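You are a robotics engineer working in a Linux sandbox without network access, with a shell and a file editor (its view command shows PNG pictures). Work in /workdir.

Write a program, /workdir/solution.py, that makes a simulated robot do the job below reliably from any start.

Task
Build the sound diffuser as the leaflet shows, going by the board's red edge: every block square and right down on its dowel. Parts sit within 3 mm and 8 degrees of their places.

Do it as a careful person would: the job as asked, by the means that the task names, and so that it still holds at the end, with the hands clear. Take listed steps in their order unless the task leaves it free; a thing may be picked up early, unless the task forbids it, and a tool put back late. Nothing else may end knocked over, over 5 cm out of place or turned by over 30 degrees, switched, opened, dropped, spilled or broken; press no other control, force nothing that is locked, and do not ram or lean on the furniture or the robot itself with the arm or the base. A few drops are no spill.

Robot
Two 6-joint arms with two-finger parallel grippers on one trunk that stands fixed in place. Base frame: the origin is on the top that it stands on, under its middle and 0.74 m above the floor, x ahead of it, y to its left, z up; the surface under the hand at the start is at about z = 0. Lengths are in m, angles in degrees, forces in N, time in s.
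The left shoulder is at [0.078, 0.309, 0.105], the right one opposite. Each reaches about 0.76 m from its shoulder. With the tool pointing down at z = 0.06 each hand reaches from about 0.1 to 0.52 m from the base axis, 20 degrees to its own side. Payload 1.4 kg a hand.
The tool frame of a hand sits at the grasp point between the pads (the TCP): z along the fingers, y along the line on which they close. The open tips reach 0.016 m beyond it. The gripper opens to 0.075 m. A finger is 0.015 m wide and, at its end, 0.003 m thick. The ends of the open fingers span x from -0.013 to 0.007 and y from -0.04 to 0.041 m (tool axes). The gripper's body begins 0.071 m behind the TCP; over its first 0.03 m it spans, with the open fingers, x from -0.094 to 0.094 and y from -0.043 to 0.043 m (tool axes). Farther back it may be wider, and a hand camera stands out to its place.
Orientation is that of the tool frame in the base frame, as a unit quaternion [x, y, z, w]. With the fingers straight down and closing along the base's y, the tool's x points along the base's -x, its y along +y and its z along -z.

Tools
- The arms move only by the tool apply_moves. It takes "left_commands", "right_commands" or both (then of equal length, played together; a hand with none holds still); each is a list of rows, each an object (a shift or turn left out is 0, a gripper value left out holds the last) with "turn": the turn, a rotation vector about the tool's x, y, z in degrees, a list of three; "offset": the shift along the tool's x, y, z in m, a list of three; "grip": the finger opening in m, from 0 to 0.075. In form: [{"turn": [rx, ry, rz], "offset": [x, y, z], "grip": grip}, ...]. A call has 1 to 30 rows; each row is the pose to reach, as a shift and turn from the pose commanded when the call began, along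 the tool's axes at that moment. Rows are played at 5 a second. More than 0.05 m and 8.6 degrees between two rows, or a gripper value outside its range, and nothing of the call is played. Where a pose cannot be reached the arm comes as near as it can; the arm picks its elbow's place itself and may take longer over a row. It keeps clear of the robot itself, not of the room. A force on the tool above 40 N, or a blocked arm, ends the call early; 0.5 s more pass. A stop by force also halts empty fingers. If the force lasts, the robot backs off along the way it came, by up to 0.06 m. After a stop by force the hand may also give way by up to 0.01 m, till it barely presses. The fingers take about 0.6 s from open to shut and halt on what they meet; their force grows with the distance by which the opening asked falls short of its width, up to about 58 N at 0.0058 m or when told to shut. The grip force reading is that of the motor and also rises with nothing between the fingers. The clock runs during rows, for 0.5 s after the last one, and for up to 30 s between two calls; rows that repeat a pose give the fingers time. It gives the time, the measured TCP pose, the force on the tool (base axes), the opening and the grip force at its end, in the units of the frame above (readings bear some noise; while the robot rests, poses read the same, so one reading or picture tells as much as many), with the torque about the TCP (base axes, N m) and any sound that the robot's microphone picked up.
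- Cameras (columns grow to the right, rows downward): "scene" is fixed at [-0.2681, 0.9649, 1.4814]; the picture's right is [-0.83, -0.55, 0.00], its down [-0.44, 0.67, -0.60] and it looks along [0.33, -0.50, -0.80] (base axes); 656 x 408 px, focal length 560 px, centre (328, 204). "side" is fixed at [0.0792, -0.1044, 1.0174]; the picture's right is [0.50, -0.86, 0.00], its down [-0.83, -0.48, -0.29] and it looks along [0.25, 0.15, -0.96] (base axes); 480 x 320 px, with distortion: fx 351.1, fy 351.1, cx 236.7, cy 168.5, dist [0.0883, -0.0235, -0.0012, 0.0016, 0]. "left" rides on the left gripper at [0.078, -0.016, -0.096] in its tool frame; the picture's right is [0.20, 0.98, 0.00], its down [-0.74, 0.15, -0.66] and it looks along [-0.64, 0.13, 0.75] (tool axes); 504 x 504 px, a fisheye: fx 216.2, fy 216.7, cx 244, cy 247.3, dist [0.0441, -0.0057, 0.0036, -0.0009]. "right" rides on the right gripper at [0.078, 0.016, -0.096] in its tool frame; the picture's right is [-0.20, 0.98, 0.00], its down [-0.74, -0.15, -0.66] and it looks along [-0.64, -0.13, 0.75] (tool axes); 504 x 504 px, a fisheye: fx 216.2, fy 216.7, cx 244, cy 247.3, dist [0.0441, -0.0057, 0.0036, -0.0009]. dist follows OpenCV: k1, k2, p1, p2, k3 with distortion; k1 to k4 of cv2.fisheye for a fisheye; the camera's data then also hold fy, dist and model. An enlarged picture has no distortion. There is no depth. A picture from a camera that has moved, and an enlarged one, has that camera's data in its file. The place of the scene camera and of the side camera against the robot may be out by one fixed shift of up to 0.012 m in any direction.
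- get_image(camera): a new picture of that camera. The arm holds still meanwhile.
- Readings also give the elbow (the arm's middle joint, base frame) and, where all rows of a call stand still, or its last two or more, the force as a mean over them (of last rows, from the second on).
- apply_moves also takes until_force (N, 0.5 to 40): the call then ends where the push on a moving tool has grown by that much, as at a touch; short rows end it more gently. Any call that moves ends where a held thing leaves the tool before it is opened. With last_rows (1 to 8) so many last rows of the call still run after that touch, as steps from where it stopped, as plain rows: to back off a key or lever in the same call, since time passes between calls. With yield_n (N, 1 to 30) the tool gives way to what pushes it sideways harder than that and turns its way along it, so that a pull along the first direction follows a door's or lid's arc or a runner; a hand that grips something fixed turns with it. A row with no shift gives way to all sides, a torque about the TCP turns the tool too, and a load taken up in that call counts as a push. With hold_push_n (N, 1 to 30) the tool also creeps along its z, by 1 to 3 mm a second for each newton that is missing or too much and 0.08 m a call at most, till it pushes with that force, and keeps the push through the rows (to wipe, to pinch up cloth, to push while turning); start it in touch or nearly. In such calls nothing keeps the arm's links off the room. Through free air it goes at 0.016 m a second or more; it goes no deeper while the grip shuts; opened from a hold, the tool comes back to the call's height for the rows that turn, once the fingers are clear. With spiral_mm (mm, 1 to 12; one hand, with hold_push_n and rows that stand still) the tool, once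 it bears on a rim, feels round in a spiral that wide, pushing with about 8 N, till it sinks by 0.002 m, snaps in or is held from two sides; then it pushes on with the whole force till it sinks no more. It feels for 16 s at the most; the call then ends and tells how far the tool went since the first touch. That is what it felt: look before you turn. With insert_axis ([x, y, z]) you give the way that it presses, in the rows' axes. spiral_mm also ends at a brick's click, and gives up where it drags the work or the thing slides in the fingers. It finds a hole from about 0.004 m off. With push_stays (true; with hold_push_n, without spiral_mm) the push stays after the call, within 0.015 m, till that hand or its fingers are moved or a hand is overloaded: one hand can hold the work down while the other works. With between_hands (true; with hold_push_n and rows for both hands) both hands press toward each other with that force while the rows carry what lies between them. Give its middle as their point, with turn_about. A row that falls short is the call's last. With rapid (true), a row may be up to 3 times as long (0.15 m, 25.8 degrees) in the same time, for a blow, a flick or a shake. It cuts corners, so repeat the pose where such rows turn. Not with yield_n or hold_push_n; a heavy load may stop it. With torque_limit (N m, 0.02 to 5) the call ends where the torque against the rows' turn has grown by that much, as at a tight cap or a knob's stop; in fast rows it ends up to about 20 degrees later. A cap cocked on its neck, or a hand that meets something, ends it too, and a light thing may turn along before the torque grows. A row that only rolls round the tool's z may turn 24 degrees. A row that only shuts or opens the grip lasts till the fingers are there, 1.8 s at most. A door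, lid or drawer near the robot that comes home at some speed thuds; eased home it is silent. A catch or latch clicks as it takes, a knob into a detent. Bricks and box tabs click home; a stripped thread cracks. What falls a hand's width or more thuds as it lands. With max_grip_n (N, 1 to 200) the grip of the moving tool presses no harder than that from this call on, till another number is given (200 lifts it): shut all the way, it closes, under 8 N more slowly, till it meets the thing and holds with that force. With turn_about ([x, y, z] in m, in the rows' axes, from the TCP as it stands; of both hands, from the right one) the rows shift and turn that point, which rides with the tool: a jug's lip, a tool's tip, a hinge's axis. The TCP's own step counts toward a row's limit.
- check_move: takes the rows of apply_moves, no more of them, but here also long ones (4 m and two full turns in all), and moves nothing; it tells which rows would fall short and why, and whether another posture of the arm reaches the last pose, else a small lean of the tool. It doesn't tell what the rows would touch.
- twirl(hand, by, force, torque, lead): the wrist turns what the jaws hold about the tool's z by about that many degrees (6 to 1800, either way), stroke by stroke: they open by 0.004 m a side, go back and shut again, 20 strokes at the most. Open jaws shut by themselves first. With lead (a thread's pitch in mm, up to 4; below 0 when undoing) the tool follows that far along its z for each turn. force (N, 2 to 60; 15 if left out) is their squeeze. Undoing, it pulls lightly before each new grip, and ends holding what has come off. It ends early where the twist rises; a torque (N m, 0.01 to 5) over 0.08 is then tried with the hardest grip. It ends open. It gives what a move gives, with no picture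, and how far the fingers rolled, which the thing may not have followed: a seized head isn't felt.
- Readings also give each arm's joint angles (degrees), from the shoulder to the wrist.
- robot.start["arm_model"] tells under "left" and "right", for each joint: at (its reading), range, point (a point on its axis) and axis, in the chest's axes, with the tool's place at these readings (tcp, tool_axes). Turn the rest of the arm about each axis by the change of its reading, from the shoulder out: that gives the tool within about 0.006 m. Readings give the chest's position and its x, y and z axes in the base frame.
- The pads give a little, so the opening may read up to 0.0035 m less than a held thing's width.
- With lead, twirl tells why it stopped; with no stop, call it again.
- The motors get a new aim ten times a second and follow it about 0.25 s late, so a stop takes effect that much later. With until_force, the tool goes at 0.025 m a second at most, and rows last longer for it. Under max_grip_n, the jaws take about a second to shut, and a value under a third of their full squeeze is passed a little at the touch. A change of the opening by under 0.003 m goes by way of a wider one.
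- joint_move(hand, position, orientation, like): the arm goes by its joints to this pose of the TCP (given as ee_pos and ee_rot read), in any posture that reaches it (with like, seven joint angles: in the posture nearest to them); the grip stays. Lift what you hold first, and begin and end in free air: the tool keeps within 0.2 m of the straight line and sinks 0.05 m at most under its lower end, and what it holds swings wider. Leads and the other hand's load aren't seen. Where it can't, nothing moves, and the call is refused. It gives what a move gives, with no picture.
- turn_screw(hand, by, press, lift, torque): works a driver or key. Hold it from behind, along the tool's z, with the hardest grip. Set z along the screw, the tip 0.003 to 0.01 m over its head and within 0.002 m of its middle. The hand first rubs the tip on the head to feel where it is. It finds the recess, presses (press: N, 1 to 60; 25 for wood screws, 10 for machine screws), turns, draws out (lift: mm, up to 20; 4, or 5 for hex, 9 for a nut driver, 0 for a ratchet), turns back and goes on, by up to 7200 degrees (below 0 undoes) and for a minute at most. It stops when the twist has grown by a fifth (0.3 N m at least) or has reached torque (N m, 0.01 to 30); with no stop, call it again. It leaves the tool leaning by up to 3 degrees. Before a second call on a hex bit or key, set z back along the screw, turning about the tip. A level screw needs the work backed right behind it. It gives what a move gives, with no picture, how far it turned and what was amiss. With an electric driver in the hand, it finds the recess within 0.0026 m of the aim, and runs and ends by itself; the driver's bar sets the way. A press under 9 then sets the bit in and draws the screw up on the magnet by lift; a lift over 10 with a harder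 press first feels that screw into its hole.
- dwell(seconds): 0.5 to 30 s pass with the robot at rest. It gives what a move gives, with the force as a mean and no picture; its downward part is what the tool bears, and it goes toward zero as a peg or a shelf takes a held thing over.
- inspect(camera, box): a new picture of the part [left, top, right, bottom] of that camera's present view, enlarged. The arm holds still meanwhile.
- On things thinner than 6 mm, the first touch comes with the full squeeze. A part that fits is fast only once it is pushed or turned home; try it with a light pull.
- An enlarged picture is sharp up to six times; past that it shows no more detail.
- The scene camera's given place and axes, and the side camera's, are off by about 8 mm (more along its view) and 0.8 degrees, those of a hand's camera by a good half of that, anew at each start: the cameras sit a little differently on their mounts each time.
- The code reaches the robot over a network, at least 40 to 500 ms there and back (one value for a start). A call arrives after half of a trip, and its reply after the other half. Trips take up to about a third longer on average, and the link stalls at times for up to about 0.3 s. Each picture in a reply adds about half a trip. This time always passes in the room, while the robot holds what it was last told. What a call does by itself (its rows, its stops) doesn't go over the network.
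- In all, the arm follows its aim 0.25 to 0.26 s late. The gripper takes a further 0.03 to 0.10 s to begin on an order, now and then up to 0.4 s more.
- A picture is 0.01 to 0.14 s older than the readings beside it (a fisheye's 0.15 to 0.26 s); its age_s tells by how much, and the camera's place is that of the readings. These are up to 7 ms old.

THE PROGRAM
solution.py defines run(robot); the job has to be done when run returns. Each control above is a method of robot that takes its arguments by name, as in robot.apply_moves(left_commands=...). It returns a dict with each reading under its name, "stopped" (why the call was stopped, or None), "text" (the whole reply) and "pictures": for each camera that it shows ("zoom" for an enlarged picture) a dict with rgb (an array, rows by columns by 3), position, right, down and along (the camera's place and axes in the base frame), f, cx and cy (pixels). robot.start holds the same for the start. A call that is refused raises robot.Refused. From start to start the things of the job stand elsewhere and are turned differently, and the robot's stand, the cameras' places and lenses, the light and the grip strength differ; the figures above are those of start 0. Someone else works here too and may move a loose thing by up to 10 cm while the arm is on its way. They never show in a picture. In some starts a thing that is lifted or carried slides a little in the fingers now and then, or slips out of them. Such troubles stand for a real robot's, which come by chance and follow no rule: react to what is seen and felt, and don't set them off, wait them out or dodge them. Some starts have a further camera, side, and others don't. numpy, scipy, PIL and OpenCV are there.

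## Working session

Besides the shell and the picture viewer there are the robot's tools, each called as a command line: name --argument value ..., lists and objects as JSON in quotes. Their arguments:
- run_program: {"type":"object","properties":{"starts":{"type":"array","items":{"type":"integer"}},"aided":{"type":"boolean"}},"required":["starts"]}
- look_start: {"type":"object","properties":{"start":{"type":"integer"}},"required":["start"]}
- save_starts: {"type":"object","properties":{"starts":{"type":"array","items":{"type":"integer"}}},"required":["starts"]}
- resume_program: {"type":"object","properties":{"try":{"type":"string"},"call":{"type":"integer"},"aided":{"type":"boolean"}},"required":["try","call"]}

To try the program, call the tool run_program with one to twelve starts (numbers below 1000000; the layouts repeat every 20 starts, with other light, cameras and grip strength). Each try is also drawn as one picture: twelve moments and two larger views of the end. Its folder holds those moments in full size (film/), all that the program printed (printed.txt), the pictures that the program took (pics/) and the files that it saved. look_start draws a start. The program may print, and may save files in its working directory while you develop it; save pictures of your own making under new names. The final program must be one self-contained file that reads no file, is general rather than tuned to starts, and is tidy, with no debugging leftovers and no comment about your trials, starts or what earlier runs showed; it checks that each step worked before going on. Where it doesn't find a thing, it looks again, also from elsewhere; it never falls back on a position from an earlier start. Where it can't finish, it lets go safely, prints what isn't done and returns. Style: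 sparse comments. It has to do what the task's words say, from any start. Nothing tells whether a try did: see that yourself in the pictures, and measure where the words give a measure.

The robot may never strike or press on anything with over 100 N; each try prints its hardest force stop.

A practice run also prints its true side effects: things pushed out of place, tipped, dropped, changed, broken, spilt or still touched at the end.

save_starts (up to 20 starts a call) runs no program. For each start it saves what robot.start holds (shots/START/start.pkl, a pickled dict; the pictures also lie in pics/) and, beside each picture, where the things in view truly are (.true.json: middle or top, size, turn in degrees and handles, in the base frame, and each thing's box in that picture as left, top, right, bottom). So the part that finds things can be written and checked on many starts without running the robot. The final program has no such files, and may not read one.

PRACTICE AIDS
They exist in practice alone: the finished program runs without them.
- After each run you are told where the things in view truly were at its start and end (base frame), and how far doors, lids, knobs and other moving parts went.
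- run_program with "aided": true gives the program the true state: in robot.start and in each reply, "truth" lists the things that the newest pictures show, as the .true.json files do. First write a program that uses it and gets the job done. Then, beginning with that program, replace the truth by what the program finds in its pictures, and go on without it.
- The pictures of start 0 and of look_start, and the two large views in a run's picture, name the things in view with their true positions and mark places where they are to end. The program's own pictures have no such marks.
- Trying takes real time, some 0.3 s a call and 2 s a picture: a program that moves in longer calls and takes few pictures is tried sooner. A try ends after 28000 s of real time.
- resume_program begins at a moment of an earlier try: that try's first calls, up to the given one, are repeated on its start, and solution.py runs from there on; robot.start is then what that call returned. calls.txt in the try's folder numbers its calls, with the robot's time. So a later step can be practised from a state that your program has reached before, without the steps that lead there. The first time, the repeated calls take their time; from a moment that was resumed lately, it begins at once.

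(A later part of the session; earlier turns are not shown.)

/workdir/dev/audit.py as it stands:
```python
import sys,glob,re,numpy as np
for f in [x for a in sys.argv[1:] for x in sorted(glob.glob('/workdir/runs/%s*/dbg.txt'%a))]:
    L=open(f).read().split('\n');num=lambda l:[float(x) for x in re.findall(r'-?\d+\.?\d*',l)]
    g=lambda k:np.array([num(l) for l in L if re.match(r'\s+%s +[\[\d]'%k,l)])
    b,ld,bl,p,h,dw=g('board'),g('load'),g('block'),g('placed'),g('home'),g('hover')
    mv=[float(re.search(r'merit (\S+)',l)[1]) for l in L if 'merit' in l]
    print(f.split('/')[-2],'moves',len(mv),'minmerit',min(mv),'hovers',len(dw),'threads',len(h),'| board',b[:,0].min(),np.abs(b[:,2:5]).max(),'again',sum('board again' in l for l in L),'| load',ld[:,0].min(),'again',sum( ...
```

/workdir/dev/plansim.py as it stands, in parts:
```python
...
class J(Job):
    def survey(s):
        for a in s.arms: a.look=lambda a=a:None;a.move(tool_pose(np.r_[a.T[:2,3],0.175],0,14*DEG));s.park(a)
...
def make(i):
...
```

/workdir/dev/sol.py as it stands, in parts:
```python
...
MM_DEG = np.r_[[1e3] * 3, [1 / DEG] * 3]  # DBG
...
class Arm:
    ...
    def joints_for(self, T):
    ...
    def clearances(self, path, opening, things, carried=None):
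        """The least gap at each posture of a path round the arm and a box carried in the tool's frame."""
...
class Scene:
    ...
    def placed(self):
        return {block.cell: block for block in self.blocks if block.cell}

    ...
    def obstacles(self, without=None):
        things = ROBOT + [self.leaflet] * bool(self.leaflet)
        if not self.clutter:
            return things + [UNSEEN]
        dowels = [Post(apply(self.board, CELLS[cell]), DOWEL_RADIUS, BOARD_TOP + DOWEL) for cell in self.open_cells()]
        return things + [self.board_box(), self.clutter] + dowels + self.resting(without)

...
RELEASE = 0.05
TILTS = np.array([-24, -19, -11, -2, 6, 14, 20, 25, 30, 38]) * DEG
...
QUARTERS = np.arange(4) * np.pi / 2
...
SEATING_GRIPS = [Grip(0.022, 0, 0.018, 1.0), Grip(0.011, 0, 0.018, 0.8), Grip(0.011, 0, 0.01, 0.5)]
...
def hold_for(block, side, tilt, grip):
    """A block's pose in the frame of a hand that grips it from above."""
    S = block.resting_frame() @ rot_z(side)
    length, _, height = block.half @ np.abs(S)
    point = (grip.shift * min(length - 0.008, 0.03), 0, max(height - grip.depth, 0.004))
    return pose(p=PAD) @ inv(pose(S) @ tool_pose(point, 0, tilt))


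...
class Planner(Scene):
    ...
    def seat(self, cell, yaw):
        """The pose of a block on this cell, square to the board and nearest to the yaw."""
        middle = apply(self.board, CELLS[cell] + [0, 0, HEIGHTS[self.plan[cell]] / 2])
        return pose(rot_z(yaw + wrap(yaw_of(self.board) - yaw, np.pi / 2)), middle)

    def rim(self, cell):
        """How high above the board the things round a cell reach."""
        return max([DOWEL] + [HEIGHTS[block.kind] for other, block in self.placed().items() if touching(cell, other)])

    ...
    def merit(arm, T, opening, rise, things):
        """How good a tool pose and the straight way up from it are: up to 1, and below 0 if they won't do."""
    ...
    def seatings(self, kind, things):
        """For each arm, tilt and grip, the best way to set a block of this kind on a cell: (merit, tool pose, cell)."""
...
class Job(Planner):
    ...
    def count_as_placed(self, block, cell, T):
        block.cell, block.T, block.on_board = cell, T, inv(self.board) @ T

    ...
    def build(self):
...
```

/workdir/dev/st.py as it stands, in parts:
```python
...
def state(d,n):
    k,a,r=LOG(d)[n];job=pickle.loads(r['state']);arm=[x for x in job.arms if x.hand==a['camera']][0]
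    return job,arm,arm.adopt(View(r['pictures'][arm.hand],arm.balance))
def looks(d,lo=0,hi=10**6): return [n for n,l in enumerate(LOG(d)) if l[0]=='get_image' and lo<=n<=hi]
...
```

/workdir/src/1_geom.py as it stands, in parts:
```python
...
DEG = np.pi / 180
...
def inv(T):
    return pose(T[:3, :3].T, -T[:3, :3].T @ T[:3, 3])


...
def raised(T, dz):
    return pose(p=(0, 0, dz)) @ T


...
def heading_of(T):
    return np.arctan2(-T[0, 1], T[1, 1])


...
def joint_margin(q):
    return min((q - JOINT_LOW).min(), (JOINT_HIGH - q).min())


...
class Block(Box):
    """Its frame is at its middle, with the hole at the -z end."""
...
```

run_program --starts '[110,111,112,113,114,115,116,117,118,119]' --aided true

```text
start 110: the program ran to its end; ended at 647 s after 366 calls; force stops 0; side effects: none; picture: runs/023_start110/film.png
truly, at the start (base frame, m): diffuser board middle [0.309, 0.14, 0.018], turned 87.0 degrees; short diffuser block middle [0.287, 0.517, 0.019], turned -90.0 degrees; short diffuser block middle [0.268, -0.082, 0.019], turned -90.0 degrees; short diffuser block middle [0.284, 0.445, 0.019], turned -94.0 degrees; short diffuser block middle [0.272, -0.158, 0.019], turned -91.0 degrees; short diffuser block middle [0.288, 0.372, 0.019], turned -87.0 degrees; medium diffuser block middle [0.273, -0.23, 0.032], turned -89.0 degrees; medium diffuser block middle [0.357, 0.517, 0.032], turned -90.0 degrees; medium diffuser block middle [0.345, -0.081, 0.032], turned -92.0 degrees; medium diffuser block middle [0.36, 0.444, 0.032], turned -92.0 degrees; long diffuser block middle [0.346, -0.156, 0.044], turned -93.0 degrees; long diffuser block middle [0.357, 0.371, 0.044], turned -90.0 degrees; long diffuser block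 middle [0.352, -0.22, 0.044], turned -68.0 degrees; long diffuser block middle [0.428, 0.507, 0.044], turned -134.0 degrees; tall diffuser block middle [0.403, -0.062, 0.057], turned -63.0 degrees; tall diffuser block middle [0.431, 0.446, 0.057], turned -88.0 degrees
truly, at the end (base frame, m): diffuser board middle [0.309, 0.14, 0.018], turned 87.0 degrees; short diffuser block middle [0.34, 0.037, 0.036], turned 177.0 degrees; short diffuser block middle [0.347, 0.201, 0.036], turned -2.0 degrees; short diffuser block middle [0.301, 0.079, 0.036], turned -94.0 degrees; short diffuser block middle [0.261, 0.123, 0.036], turned -2.0 degrees; short diffuser block middle [0.305, 0.162, 0.036], turned -93.0 degrees; medium diffuser block middle [0.258, 0.04, 0.049], turned -2.0 degrees; medium diffuser block middle [0.265, 0.204, 0.049], turned -92.0 degrees; medium diffuser block middle [0.343, 0.119, 0.049], turned -2.0 degrees; medium diffuser block middle [0.308, 0.243, 0.049], turned -93.0 degrees; long diffuser block middle [0.341, 0.077, 0.061], turned -3.0 degrees; long diffuser block middle [0.349, 0.241, 0.061], turned -92.0 degrees; long diffuser block middle [0.264, 0.163, 0.061], turned -3.0 degrees; long diffuser block middle [0.303, 0.121, 0.061], turned -93.0 degrees; tall diffuser block middle [0.268, 0.245, 0.074], turned -3.0 degrees; tall diffuser block middle [0.307, 0.202, 0.074], turned -93.0 degrees

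placed 18
calls 366 sim 646.9 real 1029 cpu 58 MB 481

start 111: the program ran to its end; ended at 826 s after 397 calls; force stops 0; side effects: none; picture: runs/023_start111/film.png
truly, at the start (base frame, m): diffuser board middle [0.27, 0.199, 0.018], turned -102.0 degrees; short diffuser block middle [0.269, 0.639, 0.015], turned -19.0 degrees; short diffuser block middle [0.238, -0.004, 0.019], turned -94.0 degrees; short diffuser block middle [0.234, 0.495, 0.019], turned -94.0 degrees; short diffuser block middle [0.237, -0.097, 0.019], turned -92.0 degrees; short diffuser block middle [0.238, 0.422, 0.019], turned -87.0 degrees; medium diffuser block middle [0.236, -0.169, 0.032], turned -90.0 degrees; medium diffuser block middle [0.307, 0.567, 0.032], turned -90.0 degrees; medium diffuser block middle [0.311, -0.021, 0.032], turned -93.0 degrees; medium diffuser block middle [0.31, 0.494, 0.032], turned -92.0 degrees; long diffuser block middle [0.31, -0.097, 0.044], turned -94.0 degrees; long diffuser block middle [0.307, 0.421, 0.044], turned -90.0 degrees; long diffuser block middle [0.308, -0.168, 0.044], turned -91.0 degrees; long diffuser block middle [0.381, 0.567, 0.044], turned -93.0 degrees; tall diffuser block middle [0.382, -0.023, 0.057], turned -88.0 degrees; tall diffuser block middle [0.381, 0.496, 0.057], turned -88.0 degrees
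truly, at the end (base frame, m): diffuser board middle [0.27, 0.199, 0.018], turned -102.0 degrees; short diffuser block middle [0.258, 0.306, 0.036], turned -12.0 degrees; short diffuser block middle [0.289, 0.258, 0.036], turned -12.0 degrees; short diffuser block middle [0.272, 0.177, 0.036], turned 168.0 degrees; short diffuser block middle [0.223, 0.146, 0.036], turned -13.0 degrees; short diffuser block middle [0.32, 0.209, 0.036], turned -103.0 degrees; medium diffuser block middle [0.254, 0.098, 0.049], turned -12.0 degrees; medium diffuser block middle [0.303, 0.129, 0.049], turned -102.0 degrees; medium diffuser block middle [0.241, 0.226, 0.049], turned -102.0 degrees; medium diffuser block middle [0.338, 0.289, 0.049], turned -102.0 degrees; long diffuser block middle [0.28, 0.218, 0.061], turned -12.0 degrees; long diffuser block middle [0.214, 0.106, 0.061], turned -102.0 degrees; long diffuser block middle [0.311, 0.169, 0.061], turned -13.0 degrees; long diffuser block middle [0.25, 0.267, 0.061], turned -103.0 degrees; tall diffuser block middle [0.33, 0.249, 0.074], turned -13.0 degrees; tall diffuser block middle [0.263, 0.138, 0.074], turned -102.0 degrees

placed 18
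calls 397 sim 825.6 real 1384 cpu 63 MB 529

start 112: the program ran to its end; ended at 626 s after 373 calls; force stops 0; side effects: none; picture: runs/023_start112/film.png
truly, at the start (base frame, m): diffuser board middle [0.308, 0.101, 0.018], turned -3.0 degrees; short diffuser block middle [0.287, 0.517, 0.019], turned -90.0 degrees; short diffuser block middle [0.287, -0.11, 0.019], turned -93.0 degrees; short diffuser block middle [0.284, 0.445, 0.019], turned -94.0 degrees; short diffuser block middle [0.287, -0.186, 0.019], turned -94.0 degrees; short diffuser block middle [0.288, 0.372, 0.019], turned -87.0 degrees; medium diffuser block middle [0.284, -0.258, 0.032], turned -92.0 degrees; medium diffuser block middle [0.361, 0.534, 0.032], turned -8.0 degrees; medium diffuser block middle [0.351, -0.119, 0.032], turned 177.0 degrees; medium diffuser block middle [0.36, 0.444, 0.032], turned -92.0 degrees; long diffuser block middle [0.361, -0.187, 0.044], turned -96.0 degrees; long diffuser block middle [0.357, 0.371, 0.044], turned -90.0 degrees; long diffuser block middle [0.356, -0.258, 0.044], turned -93.0 degrees; long diffuser block middle [0.431, 0.517, 0.044], turned -93.0 degrees; tall diffuser block middle [0.434, -0.116, 0.057], turned -89.0 degrees; tall diffuser block middle [0.431, 0.446, 0.057], turned -88.0 degrees
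truly, at the end (base frame, m): diffuser board middle [0.308, 0.101, 0.018], turned -3.0 degrees; short diffuser block middle [0.368, 0.063, 0.036], turned -93.0 degrees; short diffuser block middle [0.247, 0.11, 0.036], turned -3.0 degrees; short diffuser block middle [0.329, 0.106, 0.036], turned -93.0 degrees; short diffuser block middle [0.204, 0.072, 0.036], turned -3.0 degrees; short diffuser block middle [0.29, 0.149, 0.036], turned -93.0 degrees; medium diffuser block middle [0.208, 0.153, 0.049], turned -3.0 degrees; medium diffuser block middle [0.286, 0.067, 0.049], turned -3.0 degrees; medium diffuser block middle [0.372, 0.145, 0.049], turned -93.0 degrees; medium diffuser block middle [0.411, 0.101, 0.049], turned -93.0 degrees; long diffuser block middle [0.408, 0.06, 0.061], turned -3.0 degrees; long diffuser block middle [0.331, 0.147, 0.061], turned -93.0 degrees; long diffuser block middle [0.288, 0.108, 0.061], turned -3.0 degrees; long diffuser block middle [0.245, 0.07, 0.061], turned -94.0 degrees; tall diffuser block middle [0.249, 0.152, 0.074], turned -3.0 degrees; tall diffuser block middle [0.37, 0.104, 0.074], turned -92.0 degrees

placed 18
calls 373 sim 626.2 real 1031 cpu 57 MB 505

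start 113: the program ran to its end; ended at 634 s after 377 calls; force stops 0; side effects: none; picture: runs/023_start113/film.png
truly, at the start (base frame, m): diffuser board middle [0.243, 0.178, 0.018], turned -98.0 degrees; short diffuser block middle [0.237, 0.567, 0.019], turned -90.0 degrees; short diffuser block middle [0.242, -0.05, 0.019], turned -93.0 degrees; short diffuser block middle [0.234, 0.495, 0.019], turned -94.0 degrees; short diffuser block middle [0.242, -0.125, 0.019], turned -94.0 degrees; short diffuser block middle [0.238, 0.422, 0.019], turned -87.0 degrees; medium diffuser block middle [0.239, -0.198, 0.032], turned -92.0 degrees; medium diffuser block middle [0.307, 0.567, 0.032], turned -90.0 degrees; medium diffuser block middle [0.318, -0.052, 0.032], turned -95.0 degrees; medium diffuser block middle [0.31, 0.494, 0.032], turned -92.0 degrees; long diffuser block middle [0.316, -0.127, 0.044], turned -96.0 degrees; long diffuser block middle [0.323, 0.425, 0.044], turned -86.0 degrees; long diffuser block middle [0.32, -0.189, 0.044], turned 120.0 degrees; long diffuser block middle [0.381, 0.567, 0.044], turned -93.0 degrees; tall diffuser block middle [0.389, -0.056, 0.057], turned -89.0 degrees; tall diffuser block middle [0.381, 0.496, 0.057], turned -88.0 degrees
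truly, at the end (base frame, m): diffuser board middle [0.243, 0.178, 0.018], turned -98.0 degrees; short diffuser block middle [0.223, 0.284, 0.036], turned -99.0 degrees; short diffuser block middle [0.258, 0.237, 0.036], turned -8.0 degrees; short diffuser block middle [0.246, 0.156, 0.036], turned 172.0 degrees; short diffuser block middle [0.199, 0.122, 0.036], turned -8.0 degrees; short diffuser block middle [0.292, 0.191, 0.036], turned -95.0 degrees; medium diffuser block middle [0.234, 0.075, 0.049], turned -9.0 degrees; medium diffuser block middle [0.281, 0.11, 0.049], turned 172.0 degrees; medium diffuser block middle [0.304, 0.272, 0.049], turned -99.0 degrees; medium diffuser block middle [0.211, 0.203, 0.049], turned -97.0 degrees; long diffuser block middle [0.217, 0.244, 0.061], turned -9.0 degrees; long diffuser block middle [0.251, 0.197, 0.061], turned -98.0 degrees; long diffuser block middle [0.287, 0.151, 0.061], turned 172.0 degrees; long diffuser block middle [0.194, 0.081, 0.061], turned -98.0 degrees; tall diffuser block middle [0.298, 0.232, 0.074], turned -8.0 degrees; tall diffuser block middle [0.263, 0.278, 0.074], turned -98.0 degrees

placed 18
calls 377 sim 634.0 real 1085 cpu 59 MB 493

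start 114: the program ran to its end; ended at 673 s after 412 calls; force stops 0; side effects: none; picture: runs/023_start114/film.png
truly, at the start (base frame, m): diffuser board middle [0.305, 0.19, 0.018], turned 180.0 degrees; short diffuser block middle [0.287, 0.517, 0.019], turned -90.0 degrees; short diffuser block middle [0.285, -0.067, 0.019], turned -93.0 degrees; short diffuser block middle [0.284, 0.445, 0.019], turned -94.0 degrees; short diffuser block middle [0.284, -0.143, 0.019], turned -95.0 degrees; short diffuser block middle [0.288, 0.372, 0.019], turned -87.0 degrees; medium diffuser block middle [0.28, -0.215, 0.032], turned -93.0 degrees; medium diffuser block middle [0.357, 0.517, 0.032], turned -90.0 degrees; medium diffuser block middle [0.361, -0.07, 0.032], turned -96.0 degrees; medium diffuser block middle [0.36, 0.444, 0.032], turned -92.0 degrees; long diffuser block middle [0.358, -0.145, 0.044], turned -96.0 degrees; long diffuser block middle [0.357, 0.371, 0.044], turned -90.0 degrees; long diffuser block middle [0.352, -0.216, 0.044], turned -94.0 degrees; long diffuser block middle [0.431, 0.517, 0.044], turned -93.0 degrees; tall diffuser block middle [0.432, -0.075, 0.057], turned -90.0 degrees; tall diffuser block middle [0.431, 0.446, 0.057], turned -88.0 degrees
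truly, at the end (base frame, m): diffuser board middle [0.305, 0.189, 0.018], turned 180.0 degrees; short diffuser block middle [0.285, 0.183, 0.036], turned 179.0 degrees; short diffuser block middle [0.408, 0.223, 0.036], turned 0.0 degrees; short diffuser block middle [0.244, 0.225, 0.036], turned -91.0 degrees; short diffuser block middle [0.325, 0.142, 0.036], turned 0.0 degrees; short diffuser block middle [0.367, 0.183, 0.036], turned -91.0 degrees; medium diffuser block middle [0.203, 0.184, 0.049], turned 0.0 degrees; medium diffuser block middle [0.408, 0.142, 0.049], turned -91.0 degrees; medium diffuser block middle [0.244, 0.143, 0.049], turned 0.0 degrees; medium diffuser block middle [0.326, 0.224, 0.049], turned -90.0 degrees; long diffuser block middle [0.326, 0.183, 0.061], turned -1.0 degrees; long diffuser block middle [0.367, 0.224, 0.061], turned -91.0 degrees; long diffuser block middle [0.203, 0.226, 0.061], turned -1.0 degrees; long diffuser block middle [0.284, 0.143, 0.061], turned -90.0 degrees; tall diffuser block middle [0.244, 0.184, 0.074], turned -1.0 degrees; tall diffuser block middle [0.285, 0.225, 0.074], turned -90.0 degrees
  TROUBLE Trouble('a block is not where it was') call 168
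  TROUBLE Trouble('a block beside it has been moved') call 228
placed 18
calls 412 sim 672.5 real 1125 cpu 66 MB 479

start 115: the program ran to its end; ended at 703 s after 372 calls; force stops 0; side effects: none; picture: runs/023_start115/film.png
truly, at the start (base frame, m): diffuser board middle [0.274, 0.094, 0.018], turned 96.0 degrees; short diffuser block middle [0.193, 0.48, 0.019], turned 36.0 degrees; short diffuser block middle [0.185, -0.127, 0.019], turned -92.0 degrees; short diffuser block middle [0.184, 0.395, 0.019], turned -94.0 degrees; short diffuser block middle [0.186, -0.203, 0.019], turned -93.0 degrees; short diffuser block middle [0.188, 0.322, 0.019], turned -87.0 degrees; medium diffuser block middle [0.184, -0.275, 0.032], turned -91.0 degrees; medium diffuser block middle [0.262, 0.478, 0.032], turned 76.0 degrees; medium diffuser block middle [0.262, -0.128, 0.032], turned -94.0 degrees; medium diffuser block middle [0.26, 0.394, 0.032], turned -92.0 degrees; long diffuser block middle [0.26, -0.204, 0.044], turned -95.0 degrees; long diffuser block middle [0.257, 0.321, 0.044], turned -90.0 degrees; long diffuser block middle [0.257, -0.275, 0.044], turned -92.0 degrees; long diffuser block middle [0.331, 0.467, 0.044], turned -93.0 degrees; tall diffuser block middle [0.333, -0.131, 0.057], turned -88.0 degrees; tall diffuser block middle [0.331, 0.396, 0.057], turned -88.0 degrees
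truly, at the end (base frame, m): diffuser board middle [0.274, 0.094, 0.018], turned 96.0 degrees; short diffuser block middle [0.275, 0.032, 0.036], turned -84.0 degrees; short diffuser block middle [0.32, -0.004, 0.036], turned 96.0 degrees; short diffuser block middle [0.23, 0.069, 0.036], turned 6.0 degrees; short diffuser block middle [0.266, 0.114, 0.036], turned -174.0 degrees; medium diffuser block middle [0.239, -0.013, 0.049], turned -84.0 degrees; medium diffuser block middle [0.312, 0.078, 0.049], turned -83.0 degrees; medium diffuser block middle [0.221, 0.15, 0.049], turned 6.0 degrees; medium diffuser block middle [0.258, 0.196, 0.049], turned -84.0 degrees; long diffuser block middle [0.315, 0.037, 0.061], turned 6.0 degrees; long diffuser block middle [0.298, 0.2, 0.061], turned -84.0 degrees; long diffuser block middle [0.225, 0.109, 0.061], turned -84.0 degrees; long diffuser block middle [0.271, 0.073, 0.061], turned -84.0 degrees; tall diffuser block middle [0.217, 0.191, 0.074], turned 6.0 degrees; tall diffuser block middle [0.262, 0.155, 0.074], turned -84.0 degrees; tall diffuser block middle [0.307, 0.119, 0.074], turned 6.0 degrees

placed 18
calls 372 sim 703.2 real 1117 cpu 68 MB 501

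start 116: the program ran to its end; ended at 647 s after 380 calls; force stops 0; side effects: none; picture: runs/023_start116/film.png
truly, at the start (base frame, m): diffuser board middle [0.285, 0.146, 0.018], turned 163.0 degrees; short diffuser block middle [0.287, 0.517, 0.019], turned -90.0 degrees; short diffuser block middle [0.29, -0.079, 0.019], turned -93.0 degrees; short diffuser block middle [0.284, 0.445, 0.019], turned -94.0 degrees; short diffuser block middle [0.29, -0.155, 0.019], turned -94.0 degrees; short diffuser block middle [0.288, 0.372, 0.019], turned -87.0 degrees; medium diffuser block middle [0.286, -0.227, 0.032], turned -92.0 degrees; medium diffuser block middle [0.357, 0.517, 0.032], turned -90.0 degrees; medium diffuser block middle [0.367, -0.082, 0.032], turned -96.0 degrees; medium diffuser block middle [0.351, 0.451, 0.032], turned -25.0 degrees; long diffuser block middle [0.364, -0.157, 0.044], turned -96.0 degrees; long diffuser block middle [0.357, 0.371, 0.044], turned -90.0 degrees; long diffuser block middle [0.359, -0.228, 0.044], turned -93.0 degrees; long diffuser block middle [0.431, 0.517, 0.044], turned -93.0 degrees; tall diffuser block middle [0.438, -0.086, 0.057], turned -90.0 degrees; tall diffuser block middle [0.431, 0.446, 0.057], turned -88.0 degrees
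truly, at the end (base frame, m): diffuser board middle [0.285, 0.146, 0.018], turned 163.0 degrees; short diffuser block middle [0.29, 0.095, 0.036], turned -107.0 degrees; short diffuser block middle [0.392, 0.149, 0.036], turned -17.0 degrees; short diffuser block middle [0.341, 0.122, 0.036], turned -106.0 degrees; short diffuser block middle [0.263, 0.146, 0.036], turned -17.0 degrees; short diffuser block middle [0.236, 0.197, 0.036], turned -107.0 degrees; medium diffuser block middle [0.185, 0.17, 0.049], turned -17.0 degrees; medium diffuser block middle [0.368, 0.071, 0.049], turned -107.0 degrees; medium diffuser block middle [0.212, 0.119, 0.049], turned -18.0 degrees; medium diffuser block middle [0.314, 0.173, 0.049], turned -17.0 degrees; long diffuser block middle [0.197, 0.21, 0.061], turned -18.0 degrees; long diffuser block middle [0.353, 0.161, 0.061], turned -107.0 degrees; long diffuser block middle [0.302, 0.134, 0.061], turned -17.0 degrees; long diffuser block middle [0.251, 0.107, 0.061], turned -107.0 degrees; tall diffuser block middle [0.224, 0.159, 0.074], turned -17.0 degrees; tall diffuser block middle [0.381, 0.11, 0.074], turned -107.0 degrees
  TROUBLE Trouble('the block is not seen in the fingers') call 244
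placed 18
calls 380 sim 646.8 real 1072 cpu 59 MB 498

start 117: the program ran to its end; ended at 690 s after 377 calls; force stops 0; side effects: none; picture: runs/023_start117/film.png
truly, at the start (base frame, m): diffuser board middle [0.32, 0.15, 0.018], turned -98.0 degrees; short diffuser block middle [0.287, 0.517, 0.019], turned -90.0 degrees; short diffuser block middle [0.294, -0.064, 0.019], turned -93.0 degrees; short diffuser block middle [0.284, 0.445, 0.019], turned -94.0 degrees; short diffuser block middle [0.294, -0.14, 0.019], turned -94.0 degrees; short diffuser block middle [0.288, 0.372, 0.019], turned -87.0 degrees; medium diffuser block middle [0.29, -0.212, 0.032], turned -92.0 degrees; medium diffuser block middle [0.357, 0.517, 0.032], turned -90.0 degrees; medium diffuser block middle [0.375, -0.052, 0.032], turned 112.0 degrees; medium diffuser block middle [0.36, 0.444, 0.032], turned -92.0 degrees; long diffuser block middle [0.378, -0.14, 0.044], turned 60.0 degrees; long diffuser block middle [0.354, 0.356, 0.044], turned 129.0 degrees; long diffuser block middle [0.363, -0.213, 0.044], turned -93.0 degrees; long diffuser block middle [0.425, 0.529, 0.044], turned 147.0 degrees; tall diffuser block middle [0.441, -0.071, 0.057], turned -89.0 degrees; tall diffuser block middle [0.431, 0.446, 0.057], turned -88.0 degrees
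truly, at the end (base frame, m): diffuser board middle [0.32, 0.15, 0.018], turned -98.0 degrees; short diffuser block middle [0.276, 0.094, 0.036], turned 171.0 degrees; short diffuser block middle [0.335, 0.21, 0.036], turned -8.0 degrees; short diffuser block middle [0.324, 0.129, 0.036], turned -98.0 degrees; short diffuser block middle [0.301, 0.257, 0.036], turned -8.0 degrees; short diffuser block middle [0.37, 0.163, 0.036], turned -98.0 degrees; medium diffuser block middle [0.311, 0.048, 0.049], turned -8.0 degrees; medium diffuser block middle [0.358, 0.083, 0.049], turned -98.0 degrees; medium diffuser block middle [0.289, 0.176, 0.049], turned 172.0 degrees; medium diffuser block middle [0.382, 0.245, 0.049], turned -98.0 degrees; long diffuser block middle [0.329, 0.169, 0.061], turned 81.0 degrees; long diffuser block middle [0.271, 0.054, 0.061], turned 82.0 degrees; long diffuser block middle [0.364, 0.123, 0.061], turned -8.0 degrees; long diffuser block middle [0.295, 0.216, 0.061], turned 81.0 degrees; tall diffuser block middle [0.317, 0.089, 0.074], turned -9.0 degrees; tall diffuser block middle [0.376, 0.204, 0.074], turned -99.0 degrees

placed 18
calls 377 sim 689.5 real 1173 cpu 61 MB 490

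start 118: the program ran to its end; ended at 726 s after 336 calls; force stops 0; side effects: none; picture: runs/023_start118/film.png
truly, at the start (base frame, m): diffuser board middle [0.21, 0.196, 0.018], turned -90.0 degrees; short diffuser block middle [0.187, 0.567, 0.019], turned -90.0 degrees; short diffuser block middle [0.181, -0.046, 0.019], turned -89.0 degrees; short diffuser block middle [0.184, 0.495, 0.019], turned -94.0 degrees; short diffuser block middle [0.186, -0.122, 0.019], turned -90.0 degrees; short diffuser block middle [0.188, 0.422, 0.019], turned -87.0 degrees; medium diffuser block middle [0.188, -0.194, 0.032], turned -88.0 degrees; medium diffuser block middle [0.257, 0.567, 0.032], turned -90.0 degrees; medium diffuser block middle [0.257, -0.043, 0.032], turned -91.0 degrees; medium diffuser block middle [0.26, 0.494, 0.032], turned -92.0 degrees; long diffuser block middle [0.243, -0.112, 0.044], turned -101.0 degrees; long diffuser block middle [0.257, 0.421, 0.044], turned -90.0 degrees; long diffuser block middle [0.26, -0.19, 0.044], turned -89.0 degrees; long diffuser block middle [0.331, 0.567, 0.044], turned -93.0 degrees; tall diffuser block middle [0.328, -0.042, 0.057], turned -85.0 degrees; tall diffuser block middle [0.331, 0.496, 0.057], turned -88.0 degrees
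truly, at the end (base frame, m): diffuser board middle [0.21, 0.196, 0.018], turned -90.0 degrees; short diffuser block middle [0.215, 0.258, 0.036], turned 91.0 degrees; short diffuser block middle [0.257, 0.217, 0.036], turned 1.0 degrees; short diffuser block middle [0.174, 0.298, 0.036], turned 90.0 degrees; short diffuser block middle [0.175, 0.134, 0.036], turned 0.0 degrees; short diffuser block middle [0.216, 0.176, 0.036], turned -90.0 degrees; medium diffuser block middle [0.217, 0.094, 0.049], turned 1.0 degrees; medium diffuser block middle [0.258, 0.135, 0.049], turned -179.0 degrees; medium diffuser block middle [0.256, 0.299, 0.049], turned -90.0 degrees; medium diffuser block middle [0.175, 0.216, 0.049], turned -89.0 degrees; long diffuser block middle [0.176, 0.094, 0.061], turned 1.0 degrees; long diffuser block middle [0.216, 0.216, 0.061], turned -89.0 degrees; long diffuser block middle [0.257, 0.176, 0.061], turned 0.0 degrees; long diffuser block middle [0.331, 0.567, 0.044], turned -93.0 degrees; tall diffuser block middle [0.328, -0.042, 0.057], turned -85.0 degrees; tall diffuser block middle [0.331, 0.496, 0.057], turned -88.0 degrees
  TROUBLE Trouble('no long block can be reached') call 268
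  TROUBLE Trouble('no long block can be reached') call 279
  TROUBLE Trouble('no long block can be reached') call 290
  TROUBLE Trouble('no long block can be reached') call 301
  TROUBLE Trouble('no long block can be reached') call 312
  TROUBLE Trouble('no long block can be reached') call 323
  TROUBLE Trouble('no long block can be reached') call 334
Not done: no long block can be reached. Dowels without their block (column, row from the red edge): [(0, 1), (1, 0), (1, 2), (3, 0
placed 12
calls 336 sim 725.5 real 1248 cpu 151 MB 485

start 119: the program ran to its end; ended at 697 s after 369 calls; force stops 0; side effects: none; picture: runs/023_start119/film.png
truly, at the start (base frame, m): diffuser board middle [0.324, 0.147, 0.018], turned -94.0 degrees; short diffuser block middle [0.287, 0.517, 0.019], turned -90.0 degrees; short diffuser block middle [0.295, -0.086, 0.019], turned -90.0 degrees; short diffuser block middle [0.284, 0.445, 0.019], turned -94.0 degrees; short diffuser block middle [0.298, -0.161, 0.019], turned -92.0 degrees; short diffuser block middle [0.288, 0.372, 0.019], turned -87.0 degrees; medium diffuser block middle [0.298, -0.234, 0.032], turned -89.0 degrees; medium diffuser block middle [0.357, 0.517, 0.032], turned -90.0 degrees; medium diffuser block middle [0.372, -0.085, 0.032], turned -93.0 degrees; medium diffuser block middle [0.36, 0.444, 0.032], turned -92.0 degrees; long diffuser block middle [0.366, -0.153, 0.044], turned 11.0 degrees; long diffuser block middle [0.357, 0.371, 0.044], turned -90.0 degrees; long diffuser block middle [0.37, -0.231, 0.044], turned -91.0 degrees; long diffuser block middle [0.431, 0.517, 0.044], turned -93.0 degrees; tall diffuser block middle [0.443, -0.086, 0.057], turned -87.0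 degrees; tall diffuser block middle [0.431, 0.446, 0.057], turned -88.0 degrees
truly, at the end (base frame, m): diffuser board middle [0.324, 0.147, 0.018], turned -94.0 degrees; short diffuser block middle [0.372, 0.164, 0.036], turned -93.0 degrees; short diffuser block middle [0.329, 0.126, 0.036], turned -4.0 degrees; short diffuser block middle [0.334, 0.208, 0.036], turned -94.0 degrees; short diffuser block middle [0.285, 0.088, 0.036], turned -4.0 degrees; short diffuser block middle [0.296, 0.252, 0.036], turned -94.0 degrees; medium diffuser block middle [0.323, 0.044, 0.049], turned -4.0 degrees; medium diffuser block middle [0.367, 0.082, 0.049], turned -93.0 degrees; medium diffuser block middle [0.378, 0.246, 0.049], turned -4.0 degrees; medium diffuser block middle [0.291, 0.17, 0.049], turned -94.0 degrees; long diffuser block middle [0.332, 0.167, 0.061], turned 86.0 degrees; long diffuser block middle [0.293, 0.211, 0.061], turned -94.0 degrees; long diffuser block middle [0.282, 0.047, 0.061], turned -94.0 degrees; long diffuser block middle [0.37, 0.124, 0.061], turned -94.0 degrees; tall diffuser block middle [0.326, 0.086, 0.074], turned -4.0 degrees; tall diffuser block middle [0.376, 0.206, 0.074], turned -94.0 degrees
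  TROUBLE Trouble('a block beside it has been moved') call 70
placed 18
calls 369 sim 696.8 real 1123 cpu 60 MB 507
```

```bash
cd /workdir && python3 dev/audit.py 023; grep -v "^    " runs/023_start118/dbg.txt | cut -c1-200; ls runs | grep -E "start(18|38|58|78|98|118)$"; for r in runs/*start58 runs/*start78; do echo $r; grep -E "^(left|right)" $r/dbg.txt | tail -11| cut -c1-100; done
```

```text
023_start110 moves 18 minmerit 0.58 hovers 19 threads 19 | board 0.87 2.9 again 0 | load 0.43 again 3 | block 1.47 5.2 | placed 0.86 1.2 1.3 | home 1.7 | stock [18]
023_start111 moves 19 minmerit 0.54 hovers 20 threads 20 | board 0.92 2.4 again 0 | load 0.83 again 2 | block 1.32 3.7 | placed 0.92 0.9 0.7 | home 1.6 | stock [16, 17, 18, 18]
023_start112 moves 18 minmerit 0.63 hovers 19 threads 19 | board 0.92 2.0 again 0 | load 0.54 again 2 | block 1.46 5.2 | placed 0.84 0.9 1.0 | home 1.8 | stock [17, 18]
023_start113 moves 18 minmerit 0.62 hovers 19 threads 19 | board 0.9 1.9 again 0 | load 0.59 again 7 | block 1.47 3.3 | placed 0.9 0.9 3.2 | home 1.0 | stock [16, 18]
023_start114 moves 22 minmerit 0.57 hovers 19 threads 19 | board 0.9 2.5 again 0 | load 0.56 again 3 | block 0.18 11.1 | placed 0.83 0.7 0.6 | home 2.1 | stock [18, 18, 18]
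023_start115 moves 19 minmerit 0.59 hovers 18 threads 18 | board 0.89 2.3 again 0 | load 0.89 again 0 | block 1.46 2.7 | placed 0.89 1.1 0.8 | home 1.9 | stock [17, 18]
023_start116 moves 19 minmerit 0.64 hovers 19 threads 18 | board 0.86 2.2 again 0 | load 0.55 again 6 | block 1.34 3.6 | placed 0.76 1.7 1.0 | home 1.6 | stock [16, 18]
023_start117 moves 18 minmerit 0.63 hovers 19 threads 19 | board 0.93 3.6 again 0 | load 0.52 again 6 | block 1.38 6.3 | placed 0.84 1.7 1.0 | home 3.3 | stock [18]
023_start118 moves 12 minmerit 0.5 hovers 13 threads 15 | board 0.89 3.4 again 0 | load 0.57 again 5 | block 1.25 3.1 | placed 0.89 1.9 2.1 | home 1.1 | stock [18]
023_start119 moves 19 minmerit 0.64 hovers 19 threads 19 | board 0.87 2.8 again 0 | load 0.69 again 5 | block 0.48 8.0 | placed 0.8 1.2 1.1 | home 1.5 | stock [17, 18, 18]
  fingers right 0.97 [-5.9 -0.7  0.1]
  fingers left 0.98 [ 0.4 -1.1 -4.3]
  plan ['OWKGOW', 'WKGKWO', 'KGOWKG']
  calibration rlllllllrrrrrr
  calibration rrllllllllrrrrrr
  stock 18 [] 6
right short [ 0.194 -0.119  0.02 ] 0 20 (4, 0) 91 20 merit 0.91 friction 2.3 call 46
left short [ 0.188 -0.044  0.02 ] -88 20 (2, 2) 1 20 merit 0.96 friction 1.8 call 62
left short [0.189 0.426 0.018] 4 20 (3, 1) 1 20 merit 0.92 friction 1.8 call 78
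left short [0.184 0.499 0.019] 177 -24 (0, 0) 1 -24 merit 0.50 friction 2.0 call 94
left short [0.187 0.572 0.017] 90 20 (1, 1) -89 20 merit 0.87 friction 1.8 call 123
right medium [ 0.197 -0.192  0.032] 3 20 (5, 1) 91 20 merit 0.94 friction 2.4 call 141
left medium [ 0.264 -0.04   0.032] 0 14 (0, 2) 1 14 merit 0.68 friction 2.1 call 159
left medium [0.262 0.499 0.031] -2 20 (2, 0) 1 20 merit 0.92 friction 2.2 call 178
left medium [0.257 0.572 0.031] 90 20 (4, 2) 1 20 merit 0.93 friction 2.1 call 196
right long [ 0.269 -0.187  0.045] 2 38 (3, 2) 91 38 merit 0.80 friction 2.1 call 212
left long [ 0.251 -0.109  0.045] -100 25 (5, 0) 1 25 merit 0.85 friction 2.2 call 231
left long [0.259 0.425 0.044] 0 25 (2, 1) 1 25 merit 0.85 friction 2.3 call 250
  TROUBLE Trouble('no long block can be reached') call 268
  TROUBLE Trouble('no long block can be reached') call 279
  TROUBLE Trouble('no long block can be reached') call 290
  TROUBLE Trouble('no long block can be reached') call 301
  TROUBLE Trouble('no long block can be reached') call 312
  TROUBLE Trouble('no long block can be reached') call 323
  TROUBLE Trouble('no long block can be reached') call 334
Not done: no long block can be reached. Dowels without their block (column, row from the red edge): [(0, 1), (1, 0), (1, 2), (3, 0), (4, 1), (5, 2)]
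008_start18
014_start38
016_start58
018_start78
023_start118
runs/016_start58
left medium [0.26  0.575 0.029] 91 20 (4, 2) 1 20 merit 0.93 friction 1.3 call 205
right long [ 0.268 -0.188  0.045] 2 20 (5, 0) 91 20 merit 0.95 friction 1.5 call 223
left long [ 0.25  -0.11   0.046] -101 20 (3, 2) 1 20 merit 0.94 friction 1.4 call 241
left long [0.26  0.424 0.045] 0 14 (1, 0) 1 14 merit 0.30 friction 1.5 call 261
left long [0.335 0.576 0.042] 86 30 (2, 1) 1 30 merit 0.82 friction 1.6 call 277
left long [0.333 0.562 0.047] 95 30 (2, 1) 1 30 merit 0.82 friction 1.6 call 292
right tall [ 0.341 -0.186  0.059] 7 30 (5, 2) 91 30 merit 0.86 friction 1.7 call 311
right tall [ 0.338 -0.111  0.058] 1 38 (3, 0) 91 38 merit 0.79 friction 1.8 call 328
right tall [ 0.335 -0.039  0.058] 5 38 (4, 1) 91 38 merit 0.78 friction 1.8 call 345
left tall [0.331 0.401 0.058] -4 25 (0, 1) 1 25 merit 0.47 friction 1.5 call 361
left tall [0.334 0.501 0.057] 3 38 (1, 2) 1 38 merit 0.79 friction 1.9 call 381
runs/018_start78
left medium [0.263 0.499 0.03 ] -2 20 (2, 0) 1 20 merit 0.92 friction 1.3 call 189
left medium [0.26  0.574 0.029] 90 20 (4, 2) 1 20 merit 0.93 friction 1.3 call 207
right long [ 0.268 -0.188  0.045] 2 38 (3, 2) 91 38 merit 0.80 friction 1.3 call 225
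left long [ 0.25  -0.11   0.045] -100 25 (5, 0) 1 25 merit 0.85 friction 1.4 call 243
left long [0.261 0.425 0.044] 0 14 (1, 0) 1 14 merit 0.30 friction 1.5 call 262
left long [0.334 0.573 0.043] -4 20 (2, 1) 1 20 merit 0.71 friction 1.3 call 280
right tall [ 0.342 -0.186  0.058] 7 30 (4, 1) 91 30 merit 0.87 friction 1.8 call 299
right tall [ 0.339 -0.112  0.057] 0 38 (5, 2) 91 38 merit 0.79 friction 1.6 call 316
right tall [ 0.335 -0.039  0.057] 5 38 (3, 0) 91 38 merit 0.62 friction 1.8 call 332
left tall [0.33  0.401 0.059] -3 25 (0, 1) 1 25 merit 0.47 friction 1.4 call 360
left tall [0.335 0.501 0.057] 2 38 (1, 2) 1 38 merit 0.62 friction 1.5 call 381
```

View /workdir/runs/023_start118/film.png

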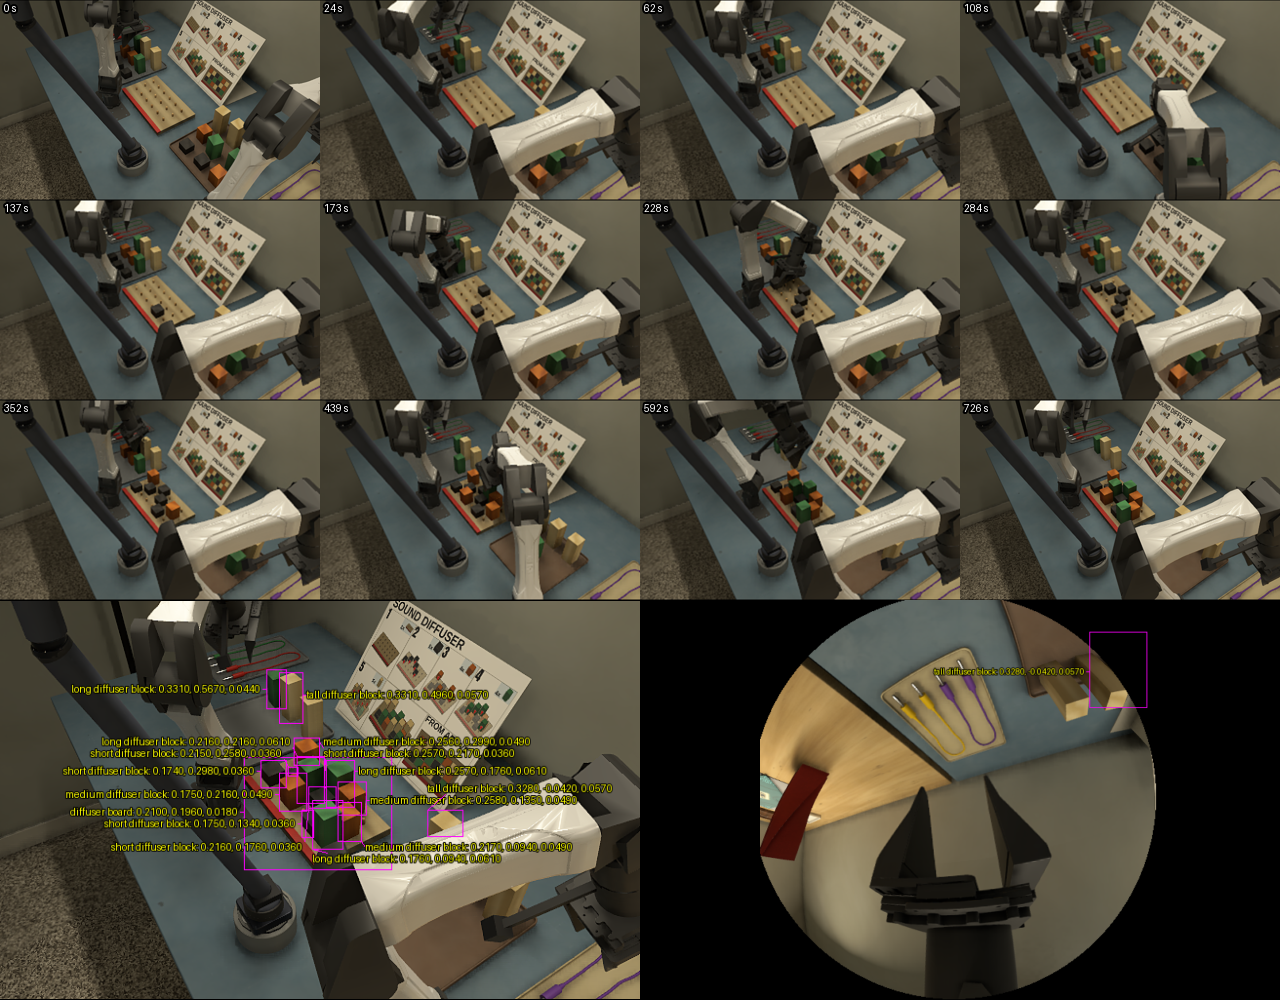

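```bash
cd /workdir/dev; cat > i1.py <<'EOF'
from st import *
d='023_start118'
for n in (looks(d,0,211)[-1],looks(d,0,249)[-1],looks(d,0,267)[-1]):
    job,arm,view=state(d,n);things=job.obstacles();print(n,len(job.placed()),(job.arms[0].errors*np.r_[MM_DEG,[1/DEG]*9,MM_DEG]))
    cell=(1,0);block=Block(2,job.seat(cell,0));print(block.middle*1e3)
    for a,tilt,grip,side in itertools.product(job.arms,TILTS,SEATING_GRIPS[:2],QUARTERS):
        T=block.T@inv(hold_for(block,side,tilt,grip))
        m=job.merit(a,raised(T,-.001),RELEASE+.004,job.rim(cell)+.012,things)
        if m>-.9:
            ends=[a.joints_for(raised(T,dz)) for dz in(-.001,job.rim(cell)+.011)]
            print(a.hand,round(tilt/DEG),grip.depth,round(heading_of(T)/DEG),round(m,2),[round(joint_margin(q)/DEG) for q in ends],'own',a.clearances(np.linspace(*ends,4),.054,[])*1e3,[(type(t).__name__,getattr(t,'cell',0),round(float(g.min())*1e3,1)) for t in things for g in [a.clearances(np.linspace(*ends,4),.054,[t])] if g.min()<min(.004,a.clearances(np.linspace(*ends,4),.054,[]).min()-1e-5)])
    print([(h[0].hand,round(h[1]/DEG),h[2].depth,round(v[0],2),v[2]) for h,v in job.seatings(2,things).items() if v[2]==cell])
EOF
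python3 i1.py | cut -c1-220; sed -n 1,257p ../src/1_geom.py | grep -n -A75 "^SHOULDERS"
```

```text
207 8 [ 0.2 -1.7 -1.4 -0.1 -0.8  0.   0.1  0.1 -0.2 -0.4 -1.8  0.6  0.2 -0.1  0.2  2.7 -0.3 -1.1  0.3  0.2  0.2]
[178.3 257.9  61. ]
left 14 0.011 1 -0.04 [18, 5] own [-0.2 22.6 34.1 38.7] []
right 38 0.022 91 0.24 [29, 4] own [ 68.2  91.2 113.7 135.2] []
[]
244 10 [ 0.2 -1.7 -1.4 -0.1 -0.8  0.   0.1  0.1 -0.2 -0.4 -1.8  0.6  0.2 -0.1  0.2  2.7 -0.3 -1.1  0.3  0.2  0.2]
[178.4 257.7  61. ]
left 14 0.011 1 -0.04 [18, 5] own [-0.2 22.6 34.3 39. ] []
right 38 0.022 91 0.24 [29, 4] own [ 68.2  91.2 113.7 135.2] []
[]
262 11 [ 0.2 -1.7 -1.4 -0.1 -0.8  0.   0.1  0.1 -0.2 -0.4 -1.8  0.6  0.2 -0.1  0.2  2.7 -0.3 -1.1  0.3  0.2  0.2]
[178.2 258.8  61. ]
left 14 0.011 1 -0.07 [18, 5] own [-0.3 22.4 34.  38.6] []
[]
30:SHOULDERS = {"left": np.array([0.06, 0.3, 0.105]), "right": np.array([0.06, -0.3, 0.105])}
31-LINKS = (0.02, 0.264, 0.25224, 0.074)
32-ELBOW_BEND = 13.761 * DEG
33-WRIST_TO_TCP = np.array([0.044, 0.0, 0.1663])
34-JOINT_LOW = np.array([-140, -60, 30, -88, -88, -118]) * DEG
35-JOINT_HIGH = np.array([140, 118, 165, 88, 88, 118]) * DEG
36-
37-
38-# ---------------------------------------------------------------- geometry
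39-
40-def rot_x(a):
41-    c, s = np.cos(a), np.sin(a)
42-    return np.array([[1, 0, 0], [0, c, -s], [0, s, c]])
43-
44-
45-def rot_y(a):
46-    c, s = np.cos(a), np.sin(a)
47-    return np.array([[c, 0, s], [0, 1, 0], [-s, 0, c]])
48-
49-
50-def rot_z(a):
51-    c, s = np.cos(a), np.sin(a)
52-    return np.array([[c, -s, 0], [s, c, 0], [0, 0, 1]])
53-
54-
55-def pose(R=None, p=(0, 0, 0)):
56-    T = np.eye(4)
57-    T[:3, 3] = p
58-    if R is not None:
59-        T[:3, :3] = R
60-    return T
61-
62-
63-def poses(turns, places):
64-    """Every turn at every place."""
65-    T = np.tile(np.eye(4), (len(turns), len(places), 1, 1))
66-    T[..., :3, :3], T[..., :3, 3] = np.array(turns)[:, None], places
67-    return T.reshape(-1, 4, 4)
68-
69-
70-def inv(T):
71-    return pose(T[:3, :3].T, -T[:3, :3].T @ T[:3, 3])
72-
73-
74-def apply(T, points):
75-    return np.asarray(points) @ T[:3, :3].T + T[:3, 3]
76-
77-
78-def from_twist(v):
79-    return pose(cv2.Rodrigues(np.array(v[3:], float))[0], v[:3])
80-
81-
82-def to_twist(T):
83-    return np.r_[T[:3, 3], Rotation.from_matrix(T[:3, :3]).as_rotvec()]
84-
85-
86-def blend(A, B, t):
87-    return A @ from_twist(to_twist(inv(A) @ B) * t)
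88-
89-
90-def in_steps(stops, shift, turn):
91-    """Poses from the first stop, which is left out, through the others, no farther apart than this."""
92-    steps = []
93-    for a, b in zip(stops, stops[1:]):
94-        v = to_twist(inv(a) @ b)
95-        count = int(max(norm(v[:3]) / shift, norm(v[3:]) / turn)) + 1
96-        steps += [blend(a, b, (i + 1) / count) for i in range(count)]
97-    return steps
98-
99-
100-def raised(T, dz):
101-    return pose(p=(0, 0, dz)) @ T
102-
103-
104-def yaw_of(T):
105-    return np.arctan2(T[1, 0], T[0, 0])
```

```bash
cd /workdir/dev; cat > i2.py <<'EOF'
from plansim import *
from multiprocessing import Pool
def one(a):
    i,seed=a;rng=np.random.default_rng(seed*100+i);j=make(i);o=io.StringIO();t0=time.time();e=''
    for arm in j.arms: arm.errors=rng.normal(0,.7,len(ERROR_SPREAD))*ERROR_SPREAD
    try:
        with contextlib.redirect_stdout(o): j.survey();j.build()
    except RuntimeError: e=[l[:90] for l in o.getvalue().split('\n') if 'TROUB' in l or l[:4] in('left','righ')][-2:]
    except AssertionError as x: e='assert'+str(x)
    print(i,seed,len(j.placed()),''.join((m.arm.hand[0] if m.cell else m.arm.hand[0].upper()) for m in j.moves),''.join('%d'%(m.grip.depth*100) if not m.grip.shift else '+-'[m.grip.shift<0] for m in j.moves),'min merit %.2f'%min([m.merit for m in j.moves]+[1]),'cpu',round(time.time()-t0),e,flush=True)
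if __name__=='__main__':
    with Pool(2) as p: p.map(one,[(i,s) for i in eval(sys.argv[1]) for s in eval(sys.argv[2])],1)
EOF
cat > i3.py <<'EOF'
from plansim import *
from multiprocessing import Pool
def one(a):
    i,seed=a;rng=np.random.default_rng(seed*100+i);j=make(i)
    for arm in j.arms: arm.errors=rng.normal(0,.7,len(ERROR_SPREAD))*ERROR_SPREAD
    out=[]
    for kind in range(4):
        cells=[c for c in CELLS if j.plan[c]==kind];things=j.obstacles()
        for cell in cells:
            block=Block(kind,j.seat(cell,0));best=-1
            for grip,a,tilt,side in itertools.product(SEATING_GRIPS,j.arms,TILTS[np.argsort(abs(TILTS-.35))],QUARTERS):
                T=block.T@inv(hold_for(block,side,tilt,grip))
                best=max(best,j.merit(a,raised(T,-.001),RELEASE+.004,j.rim(cell)+.012,things))
                if best>.5: break
            out.append((round(best,2),cell))
        for cell,b in zip(cells,[b for b in j.blocks if b.kind==kind]): j.count_as_placed(b,cell,j.seat(cell,0))
    return min(out)
if __name__=='__main__':
    if len(sys.argv)>3: exec(sys.argv[3])
    with Pool(2) as p:
        for i in eval(sys.argv[1]): print(i,[(float(m),c) for m,c in sorted(p.map(one,[(i,s) for s in eval(sys.argv[2])])) if m<.5][:9],flush=True)
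EOF
time python3 i3.py "range(20)" "range(30)"
```

```text
0 []
1 []
2 []
3 []
4 [(0.46, (0, 1))]
5 []
6 []
7 [(0.39, (1, 0)), (0.48, (1, 0))]
8 [(0.25, (3, 0)), (0.31, (3, 0)), (0.32, (1, 0)), (0.33, (3, 0)), (0.34, (3, 0)), (0.35, (3, 0)), (0.41, (3, 0)), (0.43, (3, 0)), (0.46, (1, 0))]
9 []
10 []
11 [(0.38, (1, 0)), (0.42, (1, 0)), (0.47, (1, 0)), (0.47, (1, 0))]
12 []
13 [(0.31, (1, 0)), (0.33, (1, 0)), (0.41, (1, 0)), (0.45, (1, 0)), (0.48, (1, 0)), (0.48, (1, 0))]
14 []
15 []
16 []
17 []
18 [(-1.0, (1, 0)), (-0.63, (1, 0)), (-0.33, (1, 0)), (0.03, (0, 1)), (0.22, (1, 0)), (0.23, (0, 1)), (0.25, (0, 1)), (0.25, (1, 0)), (0.29, (1, 0))]
19 []
real	0m36.278s
user	1m8.613s
sys	0m0.319s
```

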